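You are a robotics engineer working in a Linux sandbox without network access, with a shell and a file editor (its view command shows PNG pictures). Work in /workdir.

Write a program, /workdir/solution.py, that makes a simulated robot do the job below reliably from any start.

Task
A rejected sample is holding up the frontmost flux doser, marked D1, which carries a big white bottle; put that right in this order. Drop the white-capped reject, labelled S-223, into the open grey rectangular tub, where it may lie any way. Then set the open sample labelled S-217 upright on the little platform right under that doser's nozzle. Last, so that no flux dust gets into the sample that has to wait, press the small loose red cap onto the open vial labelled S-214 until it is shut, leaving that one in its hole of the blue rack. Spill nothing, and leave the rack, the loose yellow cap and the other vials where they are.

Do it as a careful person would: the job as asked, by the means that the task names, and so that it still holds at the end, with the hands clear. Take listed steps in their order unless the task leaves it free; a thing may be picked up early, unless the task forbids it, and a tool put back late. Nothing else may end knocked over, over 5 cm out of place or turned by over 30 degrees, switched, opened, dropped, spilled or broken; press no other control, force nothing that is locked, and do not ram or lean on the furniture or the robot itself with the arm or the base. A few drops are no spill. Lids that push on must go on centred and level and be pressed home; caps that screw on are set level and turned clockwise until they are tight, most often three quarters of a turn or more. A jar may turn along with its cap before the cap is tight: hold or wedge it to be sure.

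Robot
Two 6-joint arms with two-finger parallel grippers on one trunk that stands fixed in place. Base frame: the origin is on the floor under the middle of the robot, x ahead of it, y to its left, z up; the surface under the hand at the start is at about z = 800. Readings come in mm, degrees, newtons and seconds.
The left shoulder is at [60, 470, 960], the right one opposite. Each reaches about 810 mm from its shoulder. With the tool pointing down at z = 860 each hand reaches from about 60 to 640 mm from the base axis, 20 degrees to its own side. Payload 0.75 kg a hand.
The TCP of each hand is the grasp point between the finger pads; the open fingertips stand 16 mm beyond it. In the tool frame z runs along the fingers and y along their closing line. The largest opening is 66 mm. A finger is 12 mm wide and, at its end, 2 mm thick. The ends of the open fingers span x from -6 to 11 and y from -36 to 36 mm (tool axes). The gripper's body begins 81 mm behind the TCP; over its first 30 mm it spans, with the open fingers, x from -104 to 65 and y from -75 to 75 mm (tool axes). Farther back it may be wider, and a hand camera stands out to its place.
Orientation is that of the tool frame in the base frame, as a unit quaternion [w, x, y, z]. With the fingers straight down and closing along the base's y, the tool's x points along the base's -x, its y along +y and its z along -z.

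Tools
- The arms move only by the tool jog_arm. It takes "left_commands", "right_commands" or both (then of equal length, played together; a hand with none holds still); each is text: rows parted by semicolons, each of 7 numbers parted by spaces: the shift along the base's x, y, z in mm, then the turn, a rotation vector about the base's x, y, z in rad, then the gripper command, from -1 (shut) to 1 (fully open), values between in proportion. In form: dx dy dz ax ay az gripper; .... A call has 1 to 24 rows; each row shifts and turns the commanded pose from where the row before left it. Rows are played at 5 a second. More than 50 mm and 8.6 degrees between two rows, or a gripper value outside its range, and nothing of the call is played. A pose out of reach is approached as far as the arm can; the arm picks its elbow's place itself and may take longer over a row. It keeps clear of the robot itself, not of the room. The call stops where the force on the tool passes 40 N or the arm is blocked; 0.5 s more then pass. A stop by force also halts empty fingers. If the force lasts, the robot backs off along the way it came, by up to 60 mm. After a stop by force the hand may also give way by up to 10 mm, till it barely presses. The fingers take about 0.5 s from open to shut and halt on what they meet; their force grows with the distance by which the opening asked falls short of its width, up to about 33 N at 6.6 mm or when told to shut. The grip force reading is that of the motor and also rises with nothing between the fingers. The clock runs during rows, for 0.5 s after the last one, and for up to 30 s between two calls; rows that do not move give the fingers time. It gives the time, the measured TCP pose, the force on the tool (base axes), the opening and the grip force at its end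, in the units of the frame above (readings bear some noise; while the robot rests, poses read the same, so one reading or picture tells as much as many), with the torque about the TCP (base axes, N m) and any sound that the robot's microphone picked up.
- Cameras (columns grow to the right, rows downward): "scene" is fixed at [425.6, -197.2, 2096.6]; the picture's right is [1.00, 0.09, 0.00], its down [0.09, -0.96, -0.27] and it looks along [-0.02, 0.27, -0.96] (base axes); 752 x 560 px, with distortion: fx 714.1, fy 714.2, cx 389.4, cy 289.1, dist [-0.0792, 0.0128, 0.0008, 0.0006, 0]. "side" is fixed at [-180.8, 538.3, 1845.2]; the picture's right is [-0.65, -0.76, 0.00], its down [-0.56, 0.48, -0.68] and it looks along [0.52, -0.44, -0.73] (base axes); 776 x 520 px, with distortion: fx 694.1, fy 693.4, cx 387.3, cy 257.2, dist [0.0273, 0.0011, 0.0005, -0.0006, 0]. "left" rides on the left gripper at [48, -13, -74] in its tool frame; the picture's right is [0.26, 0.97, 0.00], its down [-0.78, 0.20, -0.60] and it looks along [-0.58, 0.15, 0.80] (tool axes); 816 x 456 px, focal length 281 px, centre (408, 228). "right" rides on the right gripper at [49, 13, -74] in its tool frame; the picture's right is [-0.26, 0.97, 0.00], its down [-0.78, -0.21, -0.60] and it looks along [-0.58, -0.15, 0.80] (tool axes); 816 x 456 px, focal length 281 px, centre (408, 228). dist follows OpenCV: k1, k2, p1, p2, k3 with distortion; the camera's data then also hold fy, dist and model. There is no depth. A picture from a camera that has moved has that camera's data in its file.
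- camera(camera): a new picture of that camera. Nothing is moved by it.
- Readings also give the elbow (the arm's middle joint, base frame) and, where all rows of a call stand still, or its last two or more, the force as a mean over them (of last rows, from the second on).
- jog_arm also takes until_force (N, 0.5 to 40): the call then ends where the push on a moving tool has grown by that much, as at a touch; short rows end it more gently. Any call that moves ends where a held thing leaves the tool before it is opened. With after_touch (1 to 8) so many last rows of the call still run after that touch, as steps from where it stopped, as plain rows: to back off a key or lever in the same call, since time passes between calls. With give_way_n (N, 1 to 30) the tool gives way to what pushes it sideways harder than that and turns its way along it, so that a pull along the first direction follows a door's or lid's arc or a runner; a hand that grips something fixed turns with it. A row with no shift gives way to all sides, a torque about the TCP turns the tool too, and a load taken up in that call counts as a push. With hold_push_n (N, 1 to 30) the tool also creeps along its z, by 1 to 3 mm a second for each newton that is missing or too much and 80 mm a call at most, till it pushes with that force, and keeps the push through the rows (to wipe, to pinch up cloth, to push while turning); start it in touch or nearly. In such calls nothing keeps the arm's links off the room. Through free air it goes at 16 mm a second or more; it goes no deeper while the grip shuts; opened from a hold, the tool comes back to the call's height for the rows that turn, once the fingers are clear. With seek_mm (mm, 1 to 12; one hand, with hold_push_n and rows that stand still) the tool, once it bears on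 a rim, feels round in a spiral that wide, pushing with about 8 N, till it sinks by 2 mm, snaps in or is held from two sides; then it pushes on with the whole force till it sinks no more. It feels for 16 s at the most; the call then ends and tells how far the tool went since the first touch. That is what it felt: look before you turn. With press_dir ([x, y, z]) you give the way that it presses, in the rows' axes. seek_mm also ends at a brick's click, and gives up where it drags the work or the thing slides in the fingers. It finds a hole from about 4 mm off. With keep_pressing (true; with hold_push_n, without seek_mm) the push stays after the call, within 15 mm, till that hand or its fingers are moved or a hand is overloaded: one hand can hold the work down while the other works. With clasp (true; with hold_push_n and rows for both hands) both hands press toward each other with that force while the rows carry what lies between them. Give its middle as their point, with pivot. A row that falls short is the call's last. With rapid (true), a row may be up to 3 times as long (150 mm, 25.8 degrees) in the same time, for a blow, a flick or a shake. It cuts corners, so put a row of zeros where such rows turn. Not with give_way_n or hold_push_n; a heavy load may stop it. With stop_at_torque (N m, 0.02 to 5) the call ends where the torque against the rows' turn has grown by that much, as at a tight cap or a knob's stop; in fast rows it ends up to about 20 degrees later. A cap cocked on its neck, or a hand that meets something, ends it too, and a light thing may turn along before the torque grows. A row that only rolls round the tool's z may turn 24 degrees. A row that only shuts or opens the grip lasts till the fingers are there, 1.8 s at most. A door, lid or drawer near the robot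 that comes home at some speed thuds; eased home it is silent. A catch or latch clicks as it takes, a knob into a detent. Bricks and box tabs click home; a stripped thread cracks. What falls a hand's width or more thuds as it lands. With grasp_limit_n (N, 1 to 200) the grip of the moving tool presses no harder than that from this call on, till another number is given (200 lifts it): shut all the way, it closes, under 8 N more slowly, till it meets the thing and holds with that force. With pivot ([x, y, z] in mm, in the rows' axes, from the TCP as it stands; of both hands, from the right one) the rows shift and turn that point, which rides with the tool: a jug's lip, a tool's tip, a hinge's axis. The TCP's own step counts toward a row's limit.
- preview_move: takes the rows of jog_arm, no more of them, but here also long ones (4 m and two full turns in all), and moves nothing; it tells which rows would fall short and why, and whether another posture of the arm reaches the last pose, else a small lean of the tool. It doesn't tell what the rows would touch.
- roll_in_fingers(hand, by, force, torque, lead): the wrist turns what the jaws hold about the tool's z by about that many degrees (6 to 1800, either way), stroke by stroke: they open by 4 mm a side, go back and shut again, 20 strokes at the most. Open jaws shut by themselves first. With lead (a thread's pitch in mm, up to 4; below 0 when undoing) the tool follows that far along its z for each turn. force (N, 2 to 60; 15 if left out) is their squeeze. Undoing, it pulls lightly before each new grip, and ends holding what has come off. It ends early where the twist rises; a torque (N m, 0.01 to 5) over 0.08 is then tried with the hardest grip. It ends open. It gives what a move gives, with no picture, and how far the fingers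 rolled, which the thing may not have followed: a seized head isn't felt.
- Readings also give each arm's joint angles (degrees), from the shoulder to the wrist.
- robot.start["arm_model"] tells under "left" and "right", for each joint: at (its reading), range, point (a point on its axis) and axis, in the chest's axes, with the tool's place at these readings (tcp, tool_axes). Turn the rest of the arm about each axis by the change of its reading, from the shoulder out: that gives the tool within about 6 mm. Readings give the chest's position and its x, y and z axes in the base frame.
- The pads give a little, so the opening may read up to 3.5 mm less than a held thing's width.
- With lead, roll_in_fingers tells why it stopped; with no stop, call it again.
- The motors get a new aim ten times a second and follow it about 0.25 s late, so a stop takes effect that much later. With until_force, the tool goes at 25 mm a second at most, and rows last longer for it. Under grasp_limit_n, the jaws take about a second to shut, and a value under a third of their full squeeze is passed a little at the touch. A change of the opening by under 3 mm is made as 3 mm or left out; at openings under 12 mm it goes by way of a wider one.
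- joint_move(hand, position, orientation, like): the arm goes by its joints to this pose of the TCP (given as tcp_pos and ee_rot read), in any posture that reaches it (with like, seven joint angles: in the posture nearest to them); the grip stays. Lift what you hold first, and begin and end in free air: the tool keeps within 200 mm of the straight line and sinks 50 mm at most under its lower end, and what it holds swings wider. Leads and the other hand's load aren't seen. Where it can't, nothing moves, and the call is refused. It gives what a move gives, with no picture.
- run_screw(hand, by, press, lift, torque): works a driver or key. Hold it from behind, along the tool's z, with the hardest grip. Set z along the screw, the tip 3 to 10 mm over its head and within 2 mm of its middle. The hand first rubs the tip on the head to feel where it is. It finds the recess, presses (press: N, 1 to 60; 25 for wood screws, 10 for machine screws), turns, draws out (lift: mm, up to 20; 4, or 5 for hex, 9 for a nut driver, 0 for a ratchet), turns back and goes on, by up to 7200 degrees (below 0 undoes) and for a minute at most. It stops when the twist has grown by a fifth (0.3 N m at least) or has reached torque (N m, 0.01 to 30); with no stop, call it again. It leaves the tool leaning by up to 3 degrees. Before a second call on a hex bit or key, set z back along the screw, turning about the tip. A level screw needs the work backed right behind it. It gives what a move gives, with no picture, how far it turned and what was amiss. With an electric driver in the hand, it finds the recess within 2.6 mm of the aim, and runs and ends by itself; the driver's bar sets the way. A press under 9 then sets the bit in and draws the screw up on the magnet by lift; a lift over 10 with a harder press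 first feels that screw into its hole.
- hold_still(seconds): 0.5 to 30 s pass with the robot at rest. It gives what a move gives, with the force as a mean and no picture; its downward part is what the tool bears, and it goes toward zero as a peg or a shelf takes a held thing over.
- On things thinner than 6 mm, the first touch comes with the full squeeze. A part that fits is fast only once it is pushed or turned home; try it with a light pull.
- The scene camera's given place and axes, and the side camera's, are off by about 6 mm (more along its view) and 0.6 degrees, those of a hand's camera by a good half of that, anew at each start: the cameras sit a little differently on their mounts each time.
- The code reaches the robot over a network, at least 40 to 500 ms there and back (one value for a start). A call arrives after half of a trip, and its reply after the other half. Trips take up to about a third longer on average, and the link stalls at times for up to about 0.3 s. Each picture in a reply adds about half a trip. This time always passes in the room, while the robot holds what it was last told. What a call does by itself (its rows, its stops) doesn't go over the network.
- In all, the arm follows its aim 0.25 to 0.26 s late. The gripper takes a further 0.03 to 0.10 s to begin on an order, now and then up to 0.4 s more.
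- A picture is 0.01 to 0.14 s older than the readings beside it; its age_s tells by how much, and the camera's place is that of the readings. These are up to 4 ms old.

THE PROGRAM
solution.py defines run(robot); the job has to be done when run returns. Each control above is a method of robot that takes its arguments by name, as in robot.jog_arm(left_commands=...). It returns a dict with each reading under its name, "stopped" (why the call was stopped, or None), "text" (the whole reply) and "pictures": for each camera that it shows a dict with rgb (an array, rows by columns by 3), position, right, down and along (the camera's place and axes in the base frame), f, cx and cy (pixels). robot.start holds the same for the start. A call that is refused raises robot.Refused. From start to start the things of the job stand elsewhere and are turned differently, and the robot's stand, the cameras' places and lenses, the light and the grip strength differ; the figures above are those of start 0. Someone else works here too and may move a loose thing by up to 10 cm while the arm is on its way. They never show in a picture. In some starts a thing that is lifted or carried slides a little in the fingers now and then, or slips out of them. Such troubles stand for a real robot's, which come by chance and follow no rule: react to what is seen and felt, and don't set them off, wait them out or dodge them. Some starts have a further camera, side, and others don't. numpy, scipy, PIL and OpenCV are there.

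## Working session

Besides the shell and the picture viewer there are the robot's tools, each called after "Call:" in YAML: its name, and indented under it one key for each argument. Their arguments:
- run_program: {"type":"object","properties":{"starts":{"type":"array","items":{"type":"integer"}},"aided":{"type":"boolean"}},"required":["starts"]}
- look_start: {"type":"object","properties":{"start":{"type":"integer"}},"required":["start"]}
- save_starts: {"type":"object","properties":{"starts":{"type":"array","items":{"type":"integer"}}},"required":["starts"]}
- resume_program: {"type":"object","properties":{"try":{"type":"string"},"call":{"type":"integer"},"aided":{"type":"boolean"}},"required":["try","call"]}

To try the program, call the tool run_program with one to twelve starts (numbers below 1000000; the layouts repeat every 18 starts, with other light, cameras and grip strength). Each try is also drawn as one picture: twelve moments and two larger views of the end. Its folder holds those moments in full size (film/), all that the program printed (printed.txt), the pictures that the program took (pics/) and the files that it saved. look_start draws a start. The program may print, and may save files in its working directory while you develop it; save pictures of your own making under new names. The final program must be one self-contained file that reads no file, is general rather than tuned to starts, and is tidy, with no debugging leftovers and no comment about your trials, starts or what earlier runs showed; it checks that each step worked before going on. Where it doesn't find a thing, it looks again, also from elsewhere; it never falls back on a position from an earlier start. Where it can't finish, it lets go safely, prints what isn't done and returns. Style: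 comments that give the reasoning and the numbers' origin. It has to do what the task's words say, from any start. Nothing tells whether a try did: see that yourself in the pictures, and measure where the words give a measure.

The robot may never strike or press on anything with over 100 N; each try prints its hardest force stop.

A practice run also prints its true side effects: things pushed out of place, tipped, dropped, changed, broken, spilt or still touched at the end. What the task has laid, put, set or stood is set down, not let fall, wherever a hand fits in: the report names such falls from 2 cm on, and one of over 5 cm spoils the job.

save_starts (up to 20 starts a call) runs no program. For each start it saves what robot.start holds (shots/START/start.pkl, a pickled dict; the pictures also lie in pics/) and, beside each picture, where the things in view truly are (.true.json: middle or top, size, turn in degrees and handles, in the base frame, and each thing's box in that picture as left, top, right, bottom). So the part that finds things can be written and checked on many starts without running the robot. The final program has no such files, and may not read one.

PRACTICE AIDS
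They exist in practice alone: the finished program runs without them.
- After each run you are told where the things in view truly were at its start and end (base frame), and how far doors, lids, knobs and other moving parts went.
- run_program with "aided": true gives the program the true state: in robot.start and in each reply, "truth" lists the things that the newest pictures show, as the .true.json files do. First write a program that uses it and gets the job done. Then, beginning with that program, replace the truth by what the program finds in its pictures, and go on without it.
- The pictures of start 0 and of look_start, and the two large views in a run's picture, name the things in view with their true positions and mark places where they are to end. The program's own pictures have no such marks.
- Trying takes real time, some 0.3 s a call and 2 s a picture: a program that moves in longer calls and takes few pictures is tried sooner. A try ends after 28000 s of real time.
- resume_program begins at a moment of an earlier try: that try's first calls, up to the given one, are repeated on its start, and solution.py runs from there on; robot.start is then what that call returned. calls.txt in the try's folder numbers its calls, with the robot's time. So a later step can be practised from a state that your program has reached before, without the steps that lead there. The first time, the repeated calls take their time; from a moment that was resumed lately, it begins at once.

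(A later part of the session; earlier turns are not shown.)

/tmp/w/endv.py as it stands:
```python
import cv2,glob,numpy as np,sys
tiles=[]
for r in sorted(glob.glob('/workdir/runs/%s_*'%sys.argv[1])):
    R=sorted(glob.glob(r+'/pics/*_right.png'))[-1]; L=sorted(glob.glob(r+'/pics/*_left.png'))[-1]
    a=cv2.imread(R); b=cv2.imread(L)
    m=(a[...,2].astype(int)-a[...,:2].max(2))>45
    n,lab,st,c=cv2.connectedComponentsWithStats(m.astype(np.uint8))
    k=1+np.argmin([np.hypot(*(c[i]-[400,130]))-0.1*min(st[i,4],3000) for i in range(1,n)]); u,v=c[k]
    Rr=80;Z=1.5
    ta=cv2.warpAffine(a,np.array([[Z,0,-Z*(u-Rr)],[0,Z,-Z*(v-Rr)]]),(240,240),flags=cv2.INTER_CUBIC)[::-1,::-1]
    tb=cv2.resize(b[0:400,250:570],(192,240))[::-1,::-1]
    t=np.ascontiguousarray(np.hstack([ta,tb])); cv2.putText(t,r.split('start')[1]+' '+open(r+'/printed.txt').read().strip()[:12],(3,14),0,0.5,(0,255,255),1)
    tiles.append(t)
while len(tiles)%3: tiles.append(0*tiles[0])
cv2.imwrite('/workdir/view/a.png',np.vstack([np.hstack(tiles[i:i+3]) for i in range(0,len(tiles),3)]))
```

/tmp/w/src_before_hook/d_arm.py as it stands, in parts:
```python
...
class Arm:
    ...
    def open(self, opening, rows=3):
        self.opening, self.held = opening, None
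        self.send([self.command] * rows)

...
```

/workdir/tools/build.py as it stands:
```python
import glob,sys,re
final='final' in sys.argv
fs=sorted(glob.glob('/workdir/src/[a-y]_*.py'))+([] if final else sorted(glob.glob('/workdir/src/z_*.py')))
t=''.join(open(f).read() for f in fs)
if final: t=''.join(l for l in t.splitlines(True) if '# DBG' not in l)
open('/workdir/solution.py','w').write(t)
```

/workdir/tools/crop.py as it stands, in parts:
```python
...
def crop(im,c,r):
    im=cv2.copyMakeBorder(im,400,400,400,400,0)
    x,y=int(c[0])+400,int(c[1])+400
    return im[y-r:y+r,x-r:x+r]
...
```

```bash
cd /workdir; cp solution.py /tmp/w/final_066.py; python3 tools/build.py; cat src/z_debug.py; python3 /tmp/w/endv.py 066
```

```text
import pickle, sys
np.set_printoptions(precision=1, suppress=True, linewidth=220)
_n = [0, 0.0, {}, 0]
def note(*a):
    with open('notes.txt', 'a') as f:
        print("%3.0f" % _n[1], *[("%.2f" % x) if isinstance(x, float) else x for x in a], file=f)
def keep(p, arm=None, yaw=None):
    _n[0] += 1
    f = sys._getframe(1); names = []
    while f and len(names) < 8:
        names.append(f.f_code.co_name); f = f.f_back
    tag = [n for n in names if n not in ('look', 'fix_on_doser', 'views', 'sight', 'foot_from_seat')][0]
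    d = dict(jpg=cv2.imencode('.png', p.rgb)[1], position=p.pos, right=p.axes[:, 0], down=p.axes[:, 1], along=p.axes[:, 2], f=p.focal[0], fy=p.focal[1], cx=p.centre[0], cy=p.centre[1], dist=p.dist, yaw=yaw)
    if arm is not None: d.update(tcp=arm.tcp, axes=arm.axes, gap=arm.gap, errors=arm.errors, q=arm.q, held=arm.held and (arm.held.foot, arm.held.axis), hand=arm.hand, pose=arm.pose, truth=arm.reply.get('truth'))
    pickle.dump(d, open('k%03d_%s.pkl' % (_n[0], tag), 'wb'))
    note('  picture', _n[0], tag)
def truly(arm, name, near):
    T = [t for t in arm.reply.get('truth') or [] if t['name'] == name]
    if T:
        t = min(T, key=lambda t: apart(t['centre'], near))
        return name, t['centre'], t['tilt']
    return ''
def trace(arm, reply):
    _n[1] = reply['time_s']; _n[3] += 1
    for l in reply['text'].splitlines():
        if 'heard' in l: note('  !!', l)
    for t in reply.get('truth') or []:
        if t['name'] in ('reject tub', 'small vial rack', 'rejected sample vial'):
            old = _n[2].get(t['name'])
            if old is not None and np.linalg.norm(np.subtract(old, t['centre'])) > 3 and not (t['name'][:8] == 'rejected' and arm.opening == 0): note('  truth moved', t['name'], old, t['centre'], t['tilt'])
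            _n[2][t['name']] = t['centre']
BIAS = np.zeros(3)
```

Call:
run_program:
  starts: [525025]

```text
start 525025: the program ran to its end; ended at 272 s after 124 calls; force stops 0; side effects: none; picture: runs/067_start525025/film.png
truly, at the start (base frame, mm): rejected sample vial middle [706.0, 420.0, 1026.0], turned -90.0 degrees; reject tub middle [363.0, 189.0, 856.0], turned -55.0 degrees; sample vial middle [464.0, 293.0, 831.0], turned 20.0 degrees; first doser stand top [706.0, 420.0, 995.0], turned -90.0 degrees; sample vial middle [562.0, -72.0, 835.0], turned -90.0 degrees; front mixer clamp middle [471.0, 534.0, 1268.0], turned to 0.0 degrees (shut 0.0, open 155.0); front mixer cup middle [481.0, 533.0, 1206.0], turned to 0.0 degrees (shut 0.0, open 360.0); jar lid middle [576.0, -375.0, 859.0], turned -90.0 degrees; limestone jar middle [576.0, -375.0, 831.0], turned -90.0 degrees; jar lid middle [576.0, -290.0, 859.0], turned -90.0 degrees; vial cap middle [350.0, -200.0, 804.0], turned -90.0 degrees
truly, at the end (base frame, mm): rejected sample vial middle [364.0, 190.0, 835.0], turned -126.0 degrees; reject tub middle [363.0, 189.0, 856.0], turned -55.0 degrees; sample vial middle [705.0, 419.0, 1026.0], turned 95.0 degrees; first doser stand top [706.0, 420.0, 995.0], turned -90.0 degrees; sample vial middle [563.0, -71.0, 835.0], turned -90.0 degrees; front mixer cup middle [481.0, 533.0, 1206.0], turned to 0.0 degrees (shut 0.0, open 360.0); front mixer clamp middle [471.0, 534.0, 1268.0], turned to 0.0 degrees (shut 0.0, open 155.0)
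truly, parts that move: front mixer clamp turns from 0 (shut) to 155 (open) degrees: 0 at the start, 0 to 0 on the way, 0 at the end; front mixer cup turns from 0 (shut) to 360 (open) degrees: 0 at the start, 0 to 0 on the way, 0 at the end; reset switch turns from 0 (shut) to 60 (open) degrees: 60 at the start, 60 to 60 on the way, 60 at the end; main switch turns from 0 (shut) to 90 (open) degrees: 90 at the start, 90 to 90 on the way, 90 at the end; extraction switch turns from 0 (shut) to 60 (open) degrees: 60 at the start, 60 to 60 on the way, 60 at the end; doser dial turns from 0 (shut) to 135 (open) degrees: 0 at the start, 0 to 0 on the way, 0 at the end; grams dial turns from 0 (shut) to 100 (open) degrees: 0 at the start, 0 to 0 on the way, 0 at the end; dose button slides from 0 (shut) to 4 (open) mm: -0 at the start, -0 to -0 on the way, -0 at the end
Done.
```

View /workdir/view/a.png

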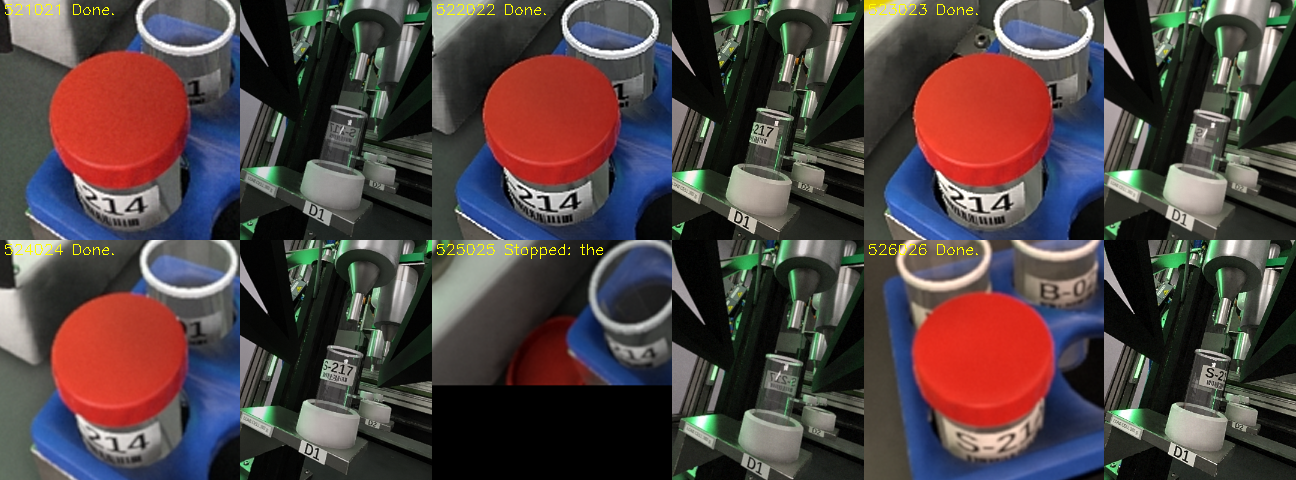

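```bash
cd /workdir; grep -n "watch\|cap in hand\|gauge\|AGAIN\|cap lies\|!!\|held\|settled\|hooked\| down" runs/067_start525025/notes.txt | tail -32 | cut -c1-190; cat runs/066_start525025/pics/122_right.json | head -c 700
```

```text
69: 82   gauge 0.77 top [ 0.2  0.2 -0.8] lean 0.45
70: 82 set down [392.3 322.4 847.8   0.   75.1]
105:144   gauge 0.85 top [ 1.2  0.1 -2.6] lean 1.26
106:144     held [-17.3  -0.1  -3.2] 24.65
113:147   gauge 0.89 top [ 2.5 -0.3 -2.6] lean 0.72
114:147     held [-16.9  -0.   -3.5] 24.44
121:151   gauge 0.87 top [ 1.8 -0.3 -2.1] lean 0.68
122:151     held [-16.7  -0.1  -3.7] 24.23
159:199   cap in hand [ 3.3  0.  11.9] 0.92 [ 4.4  0.  12. ] F [ 1.7  4.9 -0.6]
164:203   watch 0.88 slid -0.1 [ 0.   0.1 -0. ]
168:205   watch 0.76 slid 0.4 [ 1.7  1.2 -2. ]
172:208   watch 0.82 slid 0.6 [ 1.9  0.5 -2.1]
176:211   watch 0.89 slid 0.3 [ 1.3 -0.1 -1.2]
180:213   watch 0.81 slid 0.6 [ 0.7 -0.4 -0.9]
191:219   gauge 0.67 top [-0.7 -0.5  1.1] lean -0.17
192:219   gauge 0.75 top [-0.7 -0.5  0.9] lean -0.02
193:219     held [ 4.3 -0.3 11.9] 64.87
196:227  settled [-4.  -4.4  9.1]  
198:229  down [-3.4 -2.9 -0.6]  
200:232  hooked [ 1.7  0.7 -2.1]  
204:236   cap lies 0.96 [0.1 1.  0.3]  askew 0.10
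212:257   !! heard: snap
218:262   cap lies 0.94 [ 0.2  1.  -0.7]  askew 0.16
{"position": [493.3, -110.8, 975.0], "right": [-0.5154, 0.8542, 0.0687], "down": [0.4302, 0.1886, 0.8828], "along": [0.7411, 0.4846, -0.4647], "f": 280.6, "cx": 408.0, "cy": 228.0, "age_s": 0.03}
```

```bash
cd /workdir; python3 - <<'E'
from PIL import Image
d='runs/066_start525025/pics/'
n=['108_right','111_right','113_right','115_right','117_right','119_right','122_right']
W=Image.new('RGB',(4*480,2*400))
for i,k in enumerate(n):
    W.paste(Image.open(d+k+'.png').crop((324,110,484,243)).resize((480,400),Image.LANCZOS),((i%4)*480,(i//4)*400))
W.save('view/a.png')
E
```

```text
(no output)
```

View /workdir/view/a.png

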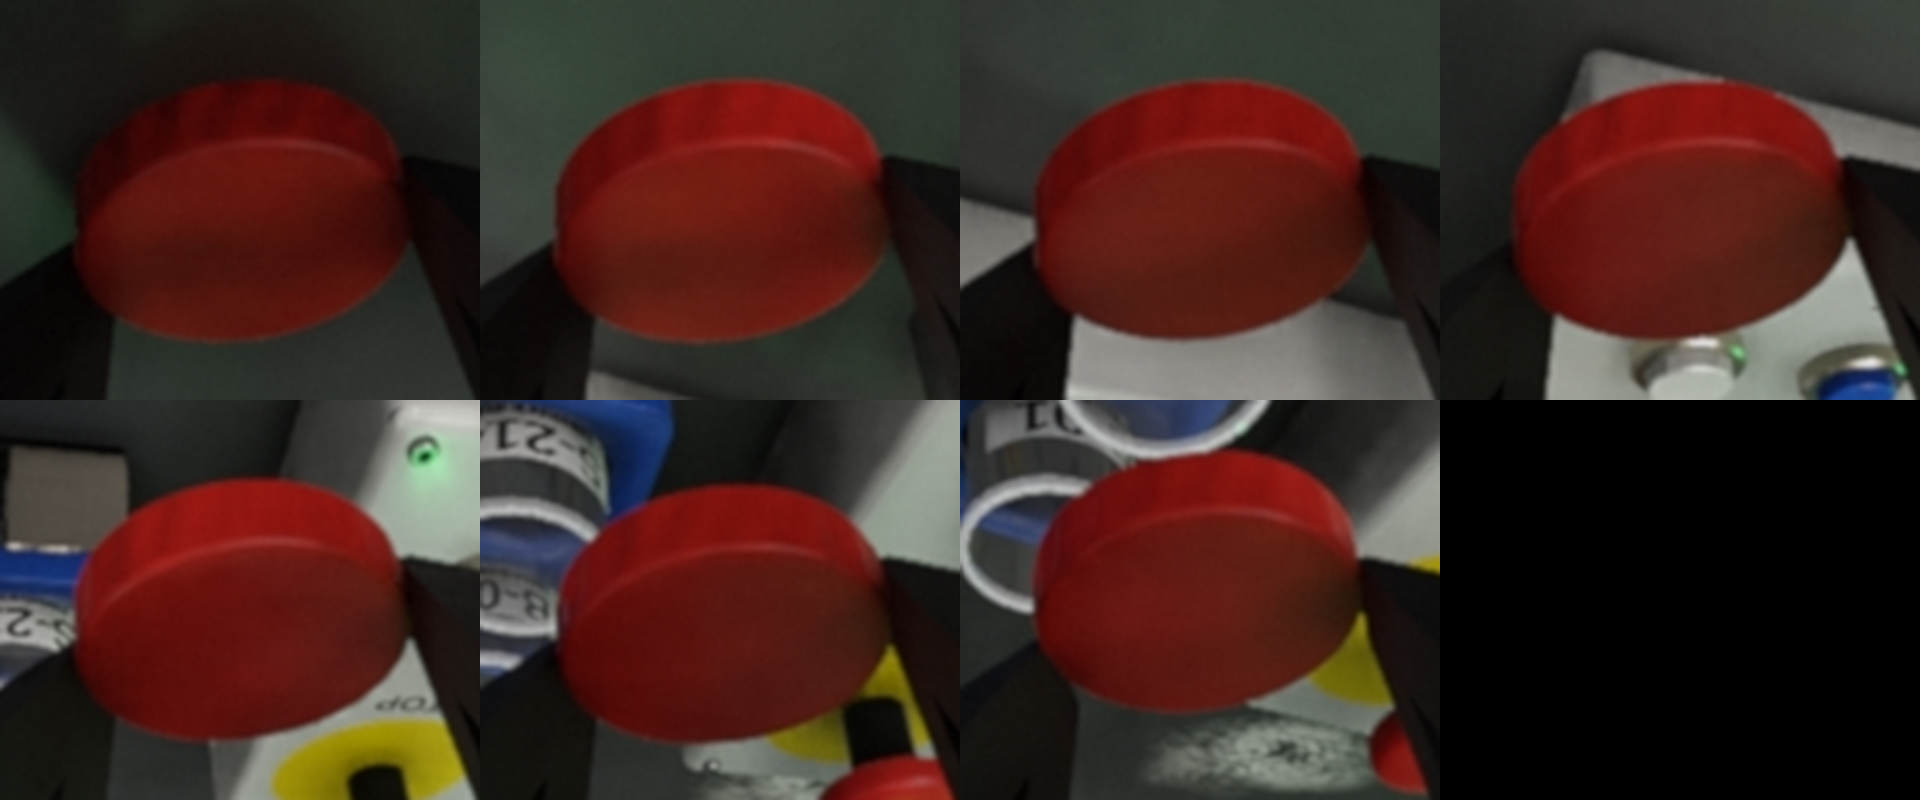

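```bash
cd /workdir; grep -H "AGAIN" runs/*/notes.txt | sed 's/.*AGAIN//' | sed 's/[0-9.]* [0-9.]*$//' | sort | uniq -c | sort -rn; echo; grep -l "AGAIN the red cap slides\|AGAIN the red cap is not in" runs/*/notes.txt; ls -d runs/*/ | wc -l;  grep -l "cap in hand" runs/*/notes.txt | wc -l; grep -l "watch" runs/*/notes.txt | wc -l
```

```text
     21  S-223 is not in the fingers 
     18  the cap lies askew 
     16  S-223 does not stand under the nozzle 
     14  the tub is not seen under the hand 
     11  S-223 is not seen where it was 
      8  the red cap slides out of the fingers 
      6  out of reach 
      6  S-217 is not where it was 
      5  the red cap is not in the fingers 
      5  S-223 is not seen where it lay 
      5  S-223 has fallen beside the tub 
      4  the tub is not seen where it was 
      3  the red cap is not seen where it was 
      2  the rack is not seen where it was 
      2  the fingers missed the cap 
      2  the cap is not on S-214 
      2  S-217 is not seen where it was 
      2  PROBE stood 
      1  the red cap is not where it was 
      1  stopped in row 5 (left hand): the force on the tool passed its limit at 40 N (the readings are from after the stop); the commanded pose is now the measured one 
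      1  stopped in row 4 (right hand): the force on the tool passed its limit at 40 N (the readings are from after the stop); the commanded pose is now the measured one 
      1  stopped in row 4 (left hand): the force on the tool passed its limit at 64 N (the readings are from after the stop); the commanded pose is now the measured one 
      1  stopped in row 4 (left hand): the force on the tool passed its limit at 48 N (the readings are from after the stop); the commanded pose is now the measured one 
      1  stopped in row 3 (left hand): the force on the tool passed its limit at 40 N (the readings are from after the stop); the commanded pose is now the measured one 
      1  stopped in row 2 (right hand): the force on the tool passed its limit at 40 N (the readings are from after the stop); the commanded pose is now the measured one 
      1  stopped 
      1  S-217 has turned in the fingers 

runs/032_start14409/notes.txt
runs/032_start7215/notes.txt
runs/034_start14412/notes.txt
runs/037_start208059/notes.txt
runs/042_start313005/notes.txt
runs/047_start201009/notes.txt
runs/047_start313005/notes.txt
runs/056_start313005/notes.txt
runs/056_start331001/notes.txt
runs/061_start341011/notes.txt
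226
153
49
```

```bash
cd /workdir; for r in 032_start14409 032_start7215 034_start14412 037_start208059 042_start313005 047_start201009 047_start313005 056_start313005 056_start331001 061_start341011; do echo "== $r: $(cat runs/$r/printed.txt | tail -1 | cut -c1-80)"; grep "watch\|cap in hand\|AGAIN the red\|AGAIN the cap\|!!" runs/$r/notes.txt | cut -c1-75 | sed 's/  */ /g' | awk '{printf "%s | ", $0} END {print ""}' | cut -c1-1100; done
```

```text
== 032_start14409: Done.
 37 !! heard: thud | 110 !! heard: thud | 212 cap in hand [ 4.2 -0. 12.4] F [ 3. 4.7 -0.1] | 219 AGAIN the red cap is not in the fingers 50.20 57.20 | 262 cap in hand [ 2.4 0. 12. ] F [ 0.6 3.4 -0.1] | 332 AGAIN the cap lies askew 50.20 35.90 | 382 AGAIN the cap lies askew 50.20 35.90 | 426 AGAIN the cap lies askew 50.20 35.90 | 464 !! heard: snap | 
== 032_start7215: Done.
213 cap in hand [ 5. -0.1 10.9] F [ 3. 2.9 -0.6] | 223 AGAIN the red cap is not in the fingers 49.60 56.90 | 256 cap in hand [ 3. 0. 11.4] F [ 1.7 0.6 -0.2] | 301 !! heard: snap | 
== 034_start14412: Done.
 54 !! heard: thud | 115 !! heard: thud, thud | 222 cap in hand [ 2.9 0. 11.9] F [ 1.6 5.6 -0.9] | 231 AGAIN the red cap is not in the fingers 49.90 56.50 | 265 cap in hand [ 2.7 0. 11.7] F [-0.9 -3.5 -0.8] | 296 !! heard: snap | 
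== 037_start208059: Stopped: there is no room to take the red cap. Not done: shut S-214 with the red
149 cap in hand [ 2. -0.1 12.1] F [4.3 4.3 0.6] | 160 AGAIN the red cap is not in the fingers 50.40 56.80 | 
== 042_start313005: Stopped: there is no room to take the red cap. Not done: shut S-214 with the red
192 cap in hand [ 2.6 -0. 11.3] 0.94 [ 2.5 -0.5 11. ] F [7.4 4.7 0.5] | 200 !! heard: thud | 204 AGAIN the red cap is not in the fingers 49.90 56.20 | 
== 047_start201009: Done.
183 cap in hand [ 2.7 -0. 10.7] 0.93 [ 3.4 -0.3 10.7] F [ 0.7 0.7 -0.1] | 187 watch 0.83 slid -0.7 [0.4 0. 0.6] | 189 watch 0.82 slid -0.3 [ 0.3 0.9 -0.3] | 192 watch 0.82 slid 0.2 [ 0.5 1.3 -1.2] | 195 watch 0.72 slid 3.3 [ 1.7 2.8 -5.7] | 207 AGAIN the red cap slides out of the fingers 50.40 56.40 | 239 cap in hand [ 3.8 0. 12.1] 0.94 [ 4.8 -0.3 12.4] F [ 6.1 2.5 -1. ] | 243 watch 0.85 slid 0.8 [ 0.3 0.8 -1.4] | 246 watch 0.94 slid 1.2 [ 1.6 1.2 -2.7] | 274 !! heard: snap | 
== 047_start313005: Done.
176 cap in hand [ 2.7 -0. 11.4] 0.93 [ 1.7 -0.4 11.7] F [6. 4.6 0. ] | 180 watch 0.91 slid 1.9 [ 0.2 0.6 -2.4] | 193 AGAIN the red cap slides out of the fingers 50.40 55.40 | 226 cap in hand [ 4.5 -0.1 11.8] 0.92 [ 4.8 -0.3 11.4] F [ 2.5 1.8 -1.1] | 230 watch 0.88 slid -0.2 [-0.6 -0. 0.3] | 232 watch 0.93 slid 0.1 [-0.6 0.5 -0.3] | 235 watch 0.85 slid 0.1 [-0.4 1.8 -1.2] | 238 watch 0.94 slid 0.2 [ 0.6 1.3 -1.4] | 284 !! heard: snap | 
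== 056_start313005: (0, 0, 0) True ([549.0, -270.0, 866.0], 0) ([549.0, -270.0, 835.0], 0)
 38 cap in hand [ 2.7 -0. 11.6] 0.94 [ 3.6 -0.6 12.7] F [-0.1 0.3 -0.9] |  42 watch 0.83 slid -0.8 [-0.4 0.2 0.7] |  45 watch 0.94 slid 0.1 [-0.5 0.4 -0.2] |  48 watch 0.89 slid -0.3 [ 0.2 1.6 -0.9] |  50 watch 0.85 slid 0.2 [ 0.6 1.1 -1.2] | 137 cap in hand [ 0.6 0. 11. ] 0.96 [-0.1 0.4 13. ] F [ 1.9 0.1 -1.2] | 141 watch 0.92 slid -0.4 [-0.4 0.1 0.7] | 143 watch 0.81 slid -0.0 [-0.5 0. 0.4] | 146 watch 0.81 slid 0.1 [-1.1 -0.1 0.7] | 149 watch 0.95 slid 0.5 [ 1. -0.4 -1.2] | 237 cap in hand [ 2.7 0.1 10.6] 0.98 [ 2.5 0.4 11. ] F [ 1.2 1.8 -0.2] | 241 watch 0.91 slid -0.2 [-0.3 -0.2 0.3] | 243 watch 0.79 slid 0.1 [-0.2 0.1 0. ] | 246 watch 0.75 slid 0.8 [ 0.2 -0.6 -1. ] | 249 watch 0.94 slid 0.1 [ 1.3 -0.6 -1. ] | 355 cap in hand [ 2.5 0. 10.4] 0.99 [ 2.2 0.4 11.5] F [ 1.7 0.5 -0.3] | 359 watch 0.83 slid -0.4 [-0.7 0.2 0.9] | 362 watch 0.87 slid 0.8 [ 0.5 -0.1 -1.2] | 364 watch 0.84 slid 0.6 [-0.2 -0.7 -0.5] | 367 watch 0.79 slid 3.4 [ 0.1 -0.3 -3.4] | 367 AGAIN the red cap slides out of the fingers 66.00 35.40 | 414 cap in hand [ 1.8 0. 11.1] 0.97 [ 2. 0.4 11.2] F [ 3.8 2. -0.6] | 
== 056_start331001: (0, 0, 0) True ([479.0, -270.0, 866.0], 0) ([479.0, -270.0, 835.0], 0)
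 39 cap in hand [ 3.1 -0. 11.7] 0.96 [ 3.5 -0.6 12. ] F [-1.5 -1.6 0.7] |  43 watch 0.91 slid 2.7 [-0. -0.7 -2.2] |  43 AGAIN the red cap slides out of the fingers 65.90 35.20 |  91 cap in hand [ 4.9 -0.1 11.8] 0.92 [ 5.2 -0.6 11.6] F [0.4 1.6 0. ] |  95 watch 0.90 slid 0.1 [-0. 0.4 -0.4] |  98 watch 0.93 slid 0.5 [-0.3 0.7 -0.9] | 101 watch 0.87 slid 0.5 [-0. 1.3 -1.2] | 104 watch 0.82 slid 1.1 [ 0.2 1. -1.7] | 189 cap in hand [ 1.9 0. 11.1] 0.99 [ 2.5 0.9 12.2] F [-0.8 0. -1.2] | 193 watch 0.96 slid 1.7 [-0.2 0.5 -1.4] | 193 AGAIN the red cap slides out of the fingers 65.90 35.20 | 239 cap in hand [ 2.3 0. 11.3] 0.99 [ 2.1 0.6 12.2] F [3.3 4.2 0.4] | 243 watch 0.83 slid 0.4 [ 0.4 0. -0.6] | 246 watch 0.83 slid 0.7 [-0.7 0.3 -0.1] | 249 watch 0.85 slid -0.1 [ 0.3 0.3 -0. ] | 252 watch 0.94 slid -0.0 [ 1.7 0.2 -1.1] | 338 cap in hand [ 2.4 0. 11.1] 0.98 [ 3.3 1.1 11.9] F [-1.6 -4.4 -0.3] | 342 watch 0.91 slid 0.1 [ 0.1 -0.3 -0.3] | 345 watch 0.88 slid 0.5 [-0.8 0.2 0.1] | 348 watch 0.85 slid 0.4 [-0.1 -0.4 -0.4] | 352 watch 0.98 slid 0.3 [ 1.6 -0.4 -1.4] | 448 cap in hand [ 2. 0. 11.
== 061_start341011: Done.
208 cap in hand [ 2.7 -0. 11.1] 0.94 [ 2.7 0.4 11.2] F [ 5.7 10.4 0.3] | 212 watch 0.94 slid -0.9 [0.4 0.2 0.6] | 215 watch 0.80 slid 0.6 [ 1.4 0.9 -1.9] | 218 watch 0.90 slid 2.3 [ 1.8 0.5 -3.8] | 218 AGAIN the red cap slides out of the fingers 50.00 35.40 | 278 cap in hand [ 6.9 -0. 10.9] 0.95 [ 7.1 -0.2 10.8] F [ 7.3 9.2 -0.9] | 283 watch 0.72 slid 0.4 [ 2.4 2.3 -3.2] | 286 watch 0.78 slid 0.5 [ 1.8 0.2 -1.8] | 289 watch 0.83 slid 0.3 [ 1. -0.7 -1. ] | 291 watch 0.77 slid 0.7 [ 0.9 0.1 -1.3] | 334 !! heard: snap | 
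```

```bash
cd /workdir; grep -n "^CAP_\|^VIAL_\|^RACK_\|^TUB_\|^SEAT\|^BENCH" src/*.py | cut -c1-200; sed -n '/^FIXED_BOXES/,/^}/p' src/c_find.py; sed -n '/^def finger_outline/,/^$/p' src/*.py; python3 - <<'E'
import glob,re,numpy as np
for f in sorted(glob.glob('/workdir/runs/*/notes.txt')):
    for l in open(f):
        m=re.search(r'gauge ([\d.]+) top \[(.*?)\] lean (\S+)',l)
        if m and float(m[1])>0.7:
            v=np.array(m[2].split(),float)
            if np.linalg.norm(v)>6 or abs(float(m[3]))>5: print(f[14:32],l.strip()[:80])
E
```

```text
src/a_geom.py:24:BENCH_Z = 800.0
src/a_geom.py:25:VIAL_R, VIAL_H = 15.5, 62.0
src/a_geom.py:26:CAP_R, CAP_H, CAP_LID = 18.3, 7.8, 2.6  # lid: how far a shut cap's top lies over the vial's rim
src/a_geom.py:27:TUB_L, TUB_W, TUB_H = 85.0, 70.0, 112.0
src/a_geom.py:28:RACK_L, RACK_W, RACK_H, RACK_PITCH, RACK_FLOOR = 174.0, 86.0, 43.0, 42.0, 4.0
src/a_geom.py:29:SEAT_Z, CUP_TOP, NOZZLE_TIP = 995.0, 1009.5, 1084.4  # a vial stands in a cup on the doser's platform
src/e_job.py:7:CAP_PITCH = 65.0  # steep enough for the hand's camera to clear the bench and the rack's vials
src/e_job.py:8:CAP_LEAN = 10.0  # the cap's near edge then hangs 6 mm lower than its far one
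FIXED_BOXES = {
    "panel": (-222, -56, -428, -70, 800, 853),
    "reset box": (-222, -150, -72, -15, 800, 853),
    "knobs": (-205, -72, -412, -22, 800, 884),
    "mixer foot": (-262, -160, 45, 175, 800, 811),
    "mixer column": (-262, -182, 66, 160, 800, 1100),
    "mixer plate": (-267, -178, 55, 170, 1090, 1108),
    "mixer head": (-272, -192, 69, 150, 1108, 1260),
    "mixer clamp": (-285, -192, 125, 235, 1108, 1290),
    "dust hood": (-275, -178, 80, 470, 1290, 1700),
    "switch box": (-355, -275, 300, 420, 1235, 1355),
    "jars": (-176, -116, -825, -680, 800, 866),
    "doser column": (30, 190, 40, 130, 800, 1500),
    "platform": (-29, 25, -28, 75, 975, 1012),
    "barrel": (-22, 22, -22, 22, 1132, 1235),  # it is round: three boxes make up its section
    "barrel front": (-29, 29, -12, 12, 1132, 1235),
    "barrel side": (-12, 12, -29, 29, 1132, 1235),
    "doser block": (-38, 38, -38, 60, 1232, 1300),
    "bottle": (-75, 75, -75, 75, 1300, 1650),
    "second doser": (75, 160, -40, 75, 975, 1650),
    "hood": (-70, 1200, -1500, 600, 1480, 1900),
}
def finger_outline(gap):
    """The edges of both fingertips that the hand's own camera sees, in tool axes. They were
    traced in its pictures; y counts outward from the pad."""
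    outline = Outline(full=0.2)
    for side in (-1, 1):
        for a, b, out, n in (((8.4, 3.8, 15), (14, 15, -12), (1, 0, 0), 12),
                             ((6.9, 0, 16), (-0.1, 0, 16), (0, 0, 1), 6),
                             ((-1.6, 0, 14), (-15.9, 4, -25), (-1, 0, 0), 14)):
            outline.line(*((x, side * (gap / 2 + y), z) for x, y, z in (a, b)), out, n, EITHER)
    return outline
Traceback (most recent call last):
  File "<stdin>", line 6, in <module>
ValueError: could not convert string to float: '0.4]'
```

```bash
cd /workdir; python3 - <<'E'
import glob,re,numpy as np
for f in sorted(glob.glob('/workdir/runs/*/notes.txt')):
    for l in open(f):
        m=re.search(r'gauge ([\d.]+) top \[([^\]]*)\] lean (\S+)',l)
        if m and float(m[1])>0.7:
            try:
                v=np.array(m[2].split(),float)
                if np.linalg.norm(v)>6 or abs(float(m[3]))>5: print(f[14:32],l.strip()[:80])
            except ValueError: pass
E
python3 - <<'E'
from PIL import Image
import glob
W=Image.new('RGB',(1800,600))
for i,r in enumerate(['037_start208059','042_start313005','066_start525025']):
    im=Image.open(sorted(glob.glob('/workdir/runs/%s/pics/*_scene.png'%r))[-1])
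    W.paste(im.crop((380,330,610,560)).resize((600,600),Image.LANCZOS),(600*i,0))
W.save('/workdir/view/a.png')
E
```

```text
021_start26004/not 148   gauge 0.84 top [ 0.7 -0.7  6.3] lean -2.68
021_start27338/not 266   gauge 0.95 top [-2.1 -0.  -3.2] lean -8.92
031_start12603/not 304   gauge 0.77 top [13.8 -0.4  2.7] lean -0.45
031_start12603/not 320   gauge 0.80 top [-17.6   6.6  20.3] lean -7.04
031_start12603/not 325   gauge 0.80 top [-9.7  0.4 24.9] lean 3.16
031_start12603/not 327   gauge 0.83 top [-8.7  0.7 13.1] lean -3.96
031_start12603/not 381   gauge 0.76 top [ 4.2 -1.2 -4.8] lean -0.68
031_start12603/not 577   gauge 0.73 top [-2.2 -0.1 -2.5] lean 10.42
032_start14409/not 350   gauge 0.94 top [-0.8 -0.3 -2.7] lean -9.40
032_start7215/note 160   gauge 0.91 top [ 8.6 -0.3  2.2] lean -0.05
033_start16206/not 161   gauge 0.89 top [-5.   0.7 -4. ] lean -0.73
034_start18003/not 330   gauge 0.85 top [-3.4 -0.2  0.4] lean 9.75
037_start201009/no 187   gauge 0.76 top [ 0.4 -0.5  6.2] lean -1.02
037_start202019/no 228   gauge 0.96 top [-2.1 -0.5  1.4] lean -8.32
037_start206041/no 250   gauge 0.85 top [-2.5 -0.1  0.1] lean -10.38
037_start208059/no 98   gauge 0.87 top [-3.9 -0.  -5.5] lean 1.24
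042_start320010/no 205   gauge 0.86 top [-1.6 -0.9  1.4] lean -8.62
047_start313005/no 109   gauge 0.81 top [ 2.2  0.1 -6.2] lean -0.91
047_start313005/no 113   gauge 0.82 top [ 5.2 -1.4 -5.3] lean -1.25
047_start313005/no 117   gauge 0.85 top [ 4.3 -0.8 -4.8] lean -0.93
048_start333003/no 236   gauge 0.90 top [-4.5 -0.5  0.7] lean 8.08
048_start341011/no 300   gauge 0.73 top [-3.3 -1.   0.5] lean -8.55
```

View /workdir/view/a.png

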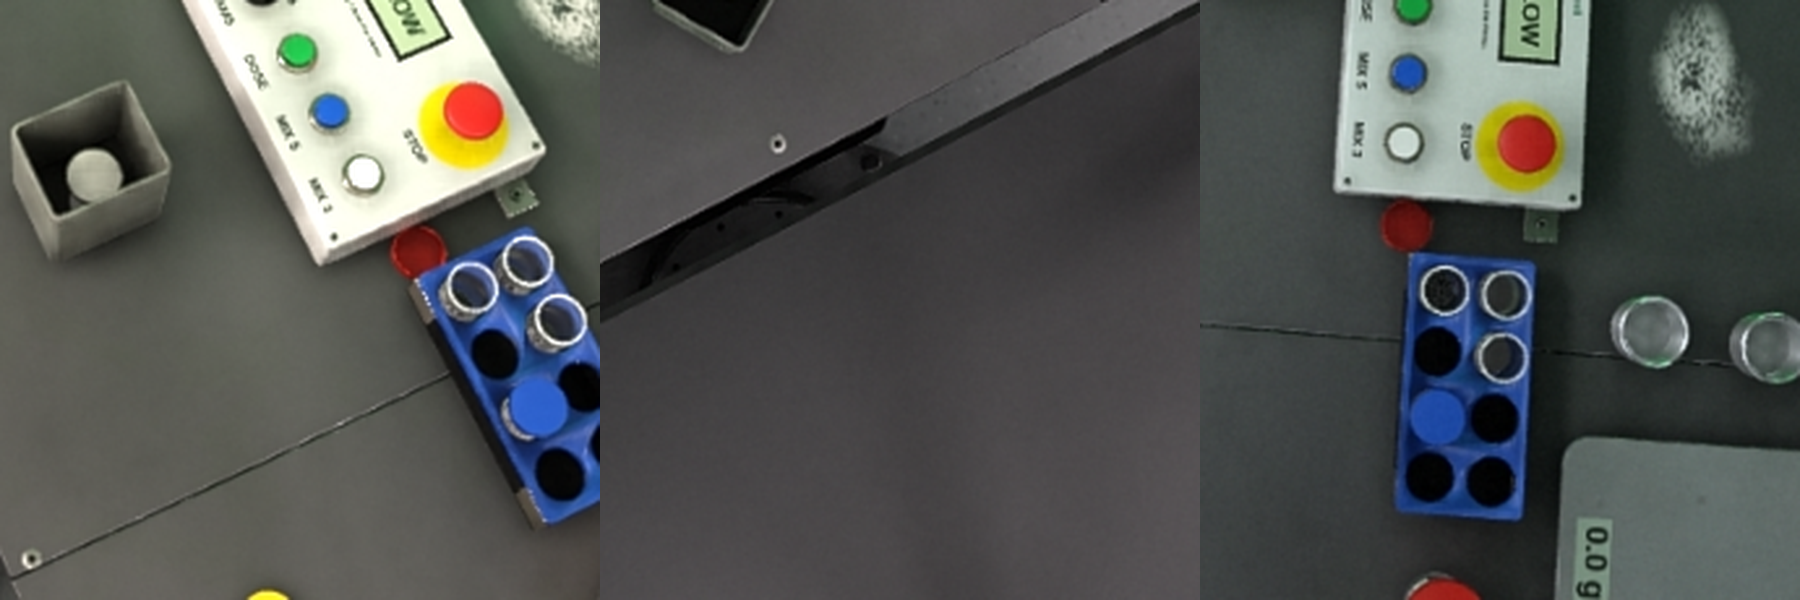

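```bash
cd /workdir; for r in 047_start201009 047_start313005 061_start341011 056_start331001 056_start313005; do echo "== $r"; grep -v "turn\|fingers left\|fingers right\|fix \|picture" runs/$r/notes.txt | grep -A7 -B2 -E "slid (1\.[7-9]|[2-9]\.)" | cut -c1-150 | sed 's/  */ /g' | head -24; done
```

```text
== 047_start201009
192 watch 0.82 slid 0.2 [ 0.5 1.3 -1.2]
195 follow right [ 428.1 -238.8 914.6 65.4 64.6] err [ 1.1 -0.6 -0.3] F [-4.8 -2.4 2.3] gap 35.40
195 watch 0.72 slid 3.3 [ 1.7 2.8 -5.7]
195 set down [ 432.1 -253.6 818.9 70. 64.5]
197 follow right [ 432.1 -253.6 843.9 70. 64.5] err [0.1 0.4 1. ] F [1.4 1.4 6.4] gap 35.40
201 follow right [ 432.1 -253.6 810.9 70. 64.5] err [ 3.5 1.2 11. ] F [-4.1 -2.5 19.2] gap 35.40
207 follow right [ 432.1 -253.6 873.9 70. 64.5] err [ 0.1 -0.3 -0.9] F [ 0.5 -0.2 -9.8] gap 56.40
207 AGAIN the red cap slides out of the fingers 50.40 56.40
212 follow right [ 230. -520. 1150. 0. 90.] err [-0.6 -1.9 1.1] F [ -6. 2.9 -11.1] gap 56.40
212 survey: missing [] tub [340.9 -72.7 912. ] 123.00 sample [392.8 67.5 862. ] cap [ 436. -248.2 807.8] waiting [ 532.8 -271.9 866. ]
== 047_start313005
180 follow right [ 355.5 -174.4 886.4 90. 65. ] err [-1.5 -1.4 -1.8] F [-0.1 -1.3 -9.2] gap 35.40
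180 rack plan 35.78 [ 544.8 -275.4 877.4 44.6 64.6]
180 watch 0.91 slid 1.9 [ 0.2 0.6 -2.4]
180 set down [ 357.5 -196.1 819.1 90. 64.6]
183 follow right [ 357.5 -196.1 844.1 90. 64.6] err [-1.7 -0.8 2.1] F [2.1 1.2 6.2] gap 35.40
187 follow right [ 357.5 -196.1 811.1 90. 64.6] err [2.7 1.4 8.6] F [-10.3 -8.1 21.1] gap 35.60
193 follow right [ 357.5 -196.1 874.1 90. 64.6] err [0.8 0.5 0.9] F [ 0.3 -0.4 -9.9] gap 55.40
193 AGAIN the red cap slides out of the fingers 50.40 55.40
198 follow right [ 230. -520. 1150. 0. 90.] err [ 1.1 -0.5 -1.6] F [ -6.6 2.3 -11.1] gap 55.40
198 survey: missing [] tub [354.7 -73.6 912. ] 123.00 sample [405.2 65.5 862. ] cap [ 360.3 -190.2 807.8] waiting [ 546.7 -273.3 866. ]
== 061_start341011
215 watch 0.80 slid 0.6 [ 1.4 0.9 -1.9]
218 follow right [431.4 -17.4 908.2 37.2 64.5] err [-1.9 0.1 -0.3] F [-12.6 -17.6 -1.6] gap 35.40
218 watch 0.90 slid 2.3 [ 1.8 0.5 -3.8]
218 AGAIN the red cap slides out of the fingers 50.00 35.40
218 set down [414.6 -17.1 819. 30. 64.4]
221 follow right [414.6 -17.1 844. 30. 64.4] err [ 0.7 -1.7 -1.5] F [3.9 3.8 6.3] gap 35.40
225 follow right [414.6 -17.1 811. 30. 64.4] err [ 1.9 2.1 10.2] F [-4.7 -6.2 14.6] gap 35.40
231 follow right [414.6 -17.1 874. 30. 64.4] err [ 1. 0.7 -0.6] F [-1.4 -0.5 -9.5] gap 56.30
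238 follow right [ 230. -520. 1150. 0. 90.] err [-2.4 0.3 3.5] F [ -7.7 3.4 -13.1] gap 56.30
238 survey: missing [] tub [362.7 191.7 912. ] 126.50 sample [392. 341.5 862. ] cap [419.5 -13.5 807.8] waiting [561.4 -68.6 866. ]
== 056_start331001
 43 follow right [ 346.4 -175.8 886.4 90. 65. ] err [1. 0.6 0.7] F [ -1.3 -1. -10.6] gap 35.20
 43 rack plan 41.33 [ 465.1 -276.6 877.4 45.3 65. ]
 43 watch 0.91 slid 2.7 [-0. -0.7 -2.2]
 43 AGAIN the red cap slides out of the fingers 65.90 35.20
 43 set down [ 350.2 -165.3 820.2 90. 65. ]
 47 follow right [ 350.2 -165.3 845.2 90. 65. ] err [ 0.5 -0.1 0.4] F [-9.5 -8.8 3.5] gap 35.20
 51 follow right [ 350.2 -165.3 812.2 90. 65. ] err [ 2.8 3.4 10.4] F [-1.6 -2.7 19. ] gap 35.20
 57 follow right [ 350.2 -165.3 875.2 90. 65. ] err [ 0.3 -0.2 -0.3] F [ 0.2 0.4 -9.5] gap 56.30
 63 follow right [ 230. -520. 1150. 0. 90.] err [-1.4 0.6 0.3] F [ -6.1 3.1 -12.3] gap 56.30
 63 survey: missing [] tub [292.1 -41.7 912. ] 1.50 sample [354.9 79.2 862. ] cap [ 353.9 -160.4 807.8] waiting [ 467.4 -274.9 866. ]
--
193 follow right [ 382.5 -279.3 886.4 -20. 65. ] err [-0.6 0.7 -0.2] F [ -0.3 0. -10.2] gap 35.20
193 rack plan 39.57 [ 464.9 -276.3 877.4 45.3 65. ]
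193 watch 0.96 slid 1.7 [-0.2 0.5 -1.4]
193 AGAIN the red cap slides out of the fingers 65.90 35.20
193 set down [ 378.4 -283. 819.9 -20. 64.6]
196 follow right [ 378.4 -283. 844.9 -20. 64.6] err [-1.6 -0.4 -0.2] F [0.1 1.4 5.6] gap 35.20
200 follow right [ 378.4 -283. 811.9 -20. 64.6] err [3.2 1.2 8.4] F [-2.2 -0.7 20.5] gap 35.50
207 follow right [ 378.4 -283. 874.9 -20. 64.6] err [-0.5 -1. 0.4] F [-0.5 0.5 -9.3] gap 56.30
211 follow right [ 230. -520. 1150. 0. 90.] err [-1.3 -1. 3.4] F [ -5.9 3.1 -12.6] gap 56.30
211 survey: missing [] tub [292.1 -41.7 912. ] 2.00 sample [354.9 79.7 862. ] cap [ 384.9 -281.7 807.8] waiting [ 466.9 -274.3 866. ]
--
453 watch 0.95 slid -0.9 [ 0.3 -0.1 0.7]
456 follow right [ 394. -269.3 908.2 -5.8 65.2] err [-0.1 1.7 1.7] F [-0.5 0.8 -8.8] gap 34.90
== 056_start313005
364 watch 0.84 slid 0.6 [-0.2 -0.7 -0.5]
367 follow right [ 486.1 -310.1 923.4 17.7 65.1] err [-0.4 -0.7 0.4] F [-12.9 -4.4 -1.8] gap 35.40
367 watch 0.79 slid 3.4 [ 0.1 -0.3 -3.4]
367 AGAIN the red cap slides out of the fingers 66.00 35.40
367 set down [ 474.2 -283.4 819.1 -10. 64.8]
372 follow right [ 474.2 -283.4 844.1 -10. 64.8] err [-2.1 -0.7 -1.5] F [-9.8 -6. 3.5] gap 35.40
375 follow right [ 474.2 -283.4 811.1 -10. 64.8] err [ 2.5 -0.6 9.4] F [-5.4 -0.6 17.7] gap 35.40
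381 follow right [ 474.2 -283.4 874.1 -10. 64.8] err [0.7 0.7 0.1] F [ 0.4 -0.5 -8.6] gap 56.40
386 follow right [ 230. -520. 1150. 0. 90.] err [-0.5 0.6 -1.6] F [-3.3 2.8 -9.6] gap 56.40
386 survey: missing [] tub [354.7 -73.6 912. ] 123.00 sample [405.2 66. 862. ] cap [ 479.5 -283.9 807.8] waiting [ 549.7 -270.8 866. ]
--
420 watch 0.92 slid 1.6 [ 0.4 0.2 -1.9]
424 follow right [ 504.6 -247.7 951.3 27.5 64.8] err [-0.4 -0.7 -0.4] F [-13.1 -6.6 -3.1] gap 35.40
424 watch 0.74 slid 1.8 [ 1.7 0.1 -3.1]
424 AGAIN the red cap slides out of the fingers 66.00 35.40
424 set down [ 474.2 -283.4 818.7 -10. 64.9]
428 follow right [ 474.2 -283.4 843.7 -10. 64.9] err [ 0.8 -0.4 -1.5] F [-10.8 -8. 1.8] gap 35.40
432 follow right [ 474.2 -283.4 810.7 -10. 64.9] err [3.4 1.7 8.9] F [ 0.3 2. 16.8] gap 35.40
438 follow right [ 474.2 -283.4 873.7 -10. 64.9] err [-0.2 0.1 -1.9] F [ -0.2 -0.4 -10.4] gap 56.40
443 follow right [ 230. -520. 1150. 0. 90.] err [-0.1 2.4 -0.9] F [-2.8 2.8 -9.8] gap 56.40
443 survey: missing [] tub [354.7 -73.6 912. ] 122.00 sample [405.2 65.5 862. ] cap [ 480.5 -281. 807.8] waiting [ 549.7 -270.9 866. ]
```

```bash
cd /workdir; cat tools/build.py; ls /tmp/w/*probe* tools; sed -n '/^def locate(/,/^def /p' src/b_see.py; sed -n '/^def cap_outline/,/^def /p' src/*.py
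```

```text
import glob,sys,re
final='final' in sys.argv
fs=sorted(glob.glob('/workdir/src/[a-y]_*.py'))+([] if final else sorted(glob.glob('/workdir/src/z_*.py')))
t=''.join(open(f).read() for f in fs)
if final: t=''.join(l for l in t.splitlines(True) if '# DBG' not in l)
open('/workdir/solution.py','w').write(t)
/tmp/w/z_probe.py
/tmp/w/z_probe_stretch.py

tools:
ba.py
build.py
calseat.py
cams.pkl
common.py
crop.py
dev.py
evalall.py
evalscene.py
fake.py
fitcup.py
fitfinger.py
fittub.py
getfix.py
kin.py
log.py
manh.py
margins.py
mont.py
pnp.py
sh.sh
summ.py
trimlog.py
wire.py
def locate(picture, outline_from, guess, reach, rise=None):
    """(share of the outline seen, origin) of a thing within reach of the guess, and within
    rise of its height. outline_from(eye) gives its outline as seen from there."""
    outline = outline_from(picture.pos - guess)
    view = guess + outline.points.mean(0) - picture.pos
    distance = np.linalg.norm(view)
    across = heading(bearing(view) + 90)
    frame = np.array([view / distance, across, np.cross(view / distance, across)])
    # Steps of two pixels across the view; along it, of 2 % of the distance, which changes the size as little.
    step = max(2 * distance / picture.focal[0], reach / 40)
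    shifts = grid(span(reach, min(0.02 * distance, reach)), span(reach, step), span(reach, step)) @ frame
    places = guess + shifts[np.abs(shifts[:, 2]) <= (rise or reach)]
    fits = []
    for _, place in peaks(places, outline.scores(picture, places), 0.02 * distance, 4):
        for _ in range(2):
            share, place = outline_from(picture.pos - place).refine(picture, place)
        fits.append((share, place))
    return max(fits, key=lambda fit: fit[0])


def locate_leaning(picture, outline_from, guess, reach, expected, axis, lean):
def cap_outline(eye, colour="red"):
    """A cap's silhouette, from the middle of its top."""
    return Outline(colour, full=0.3).drum(CAP_R, -CAP_H, 0, 48, eye)


def find_caps(picture, colour, z):
```

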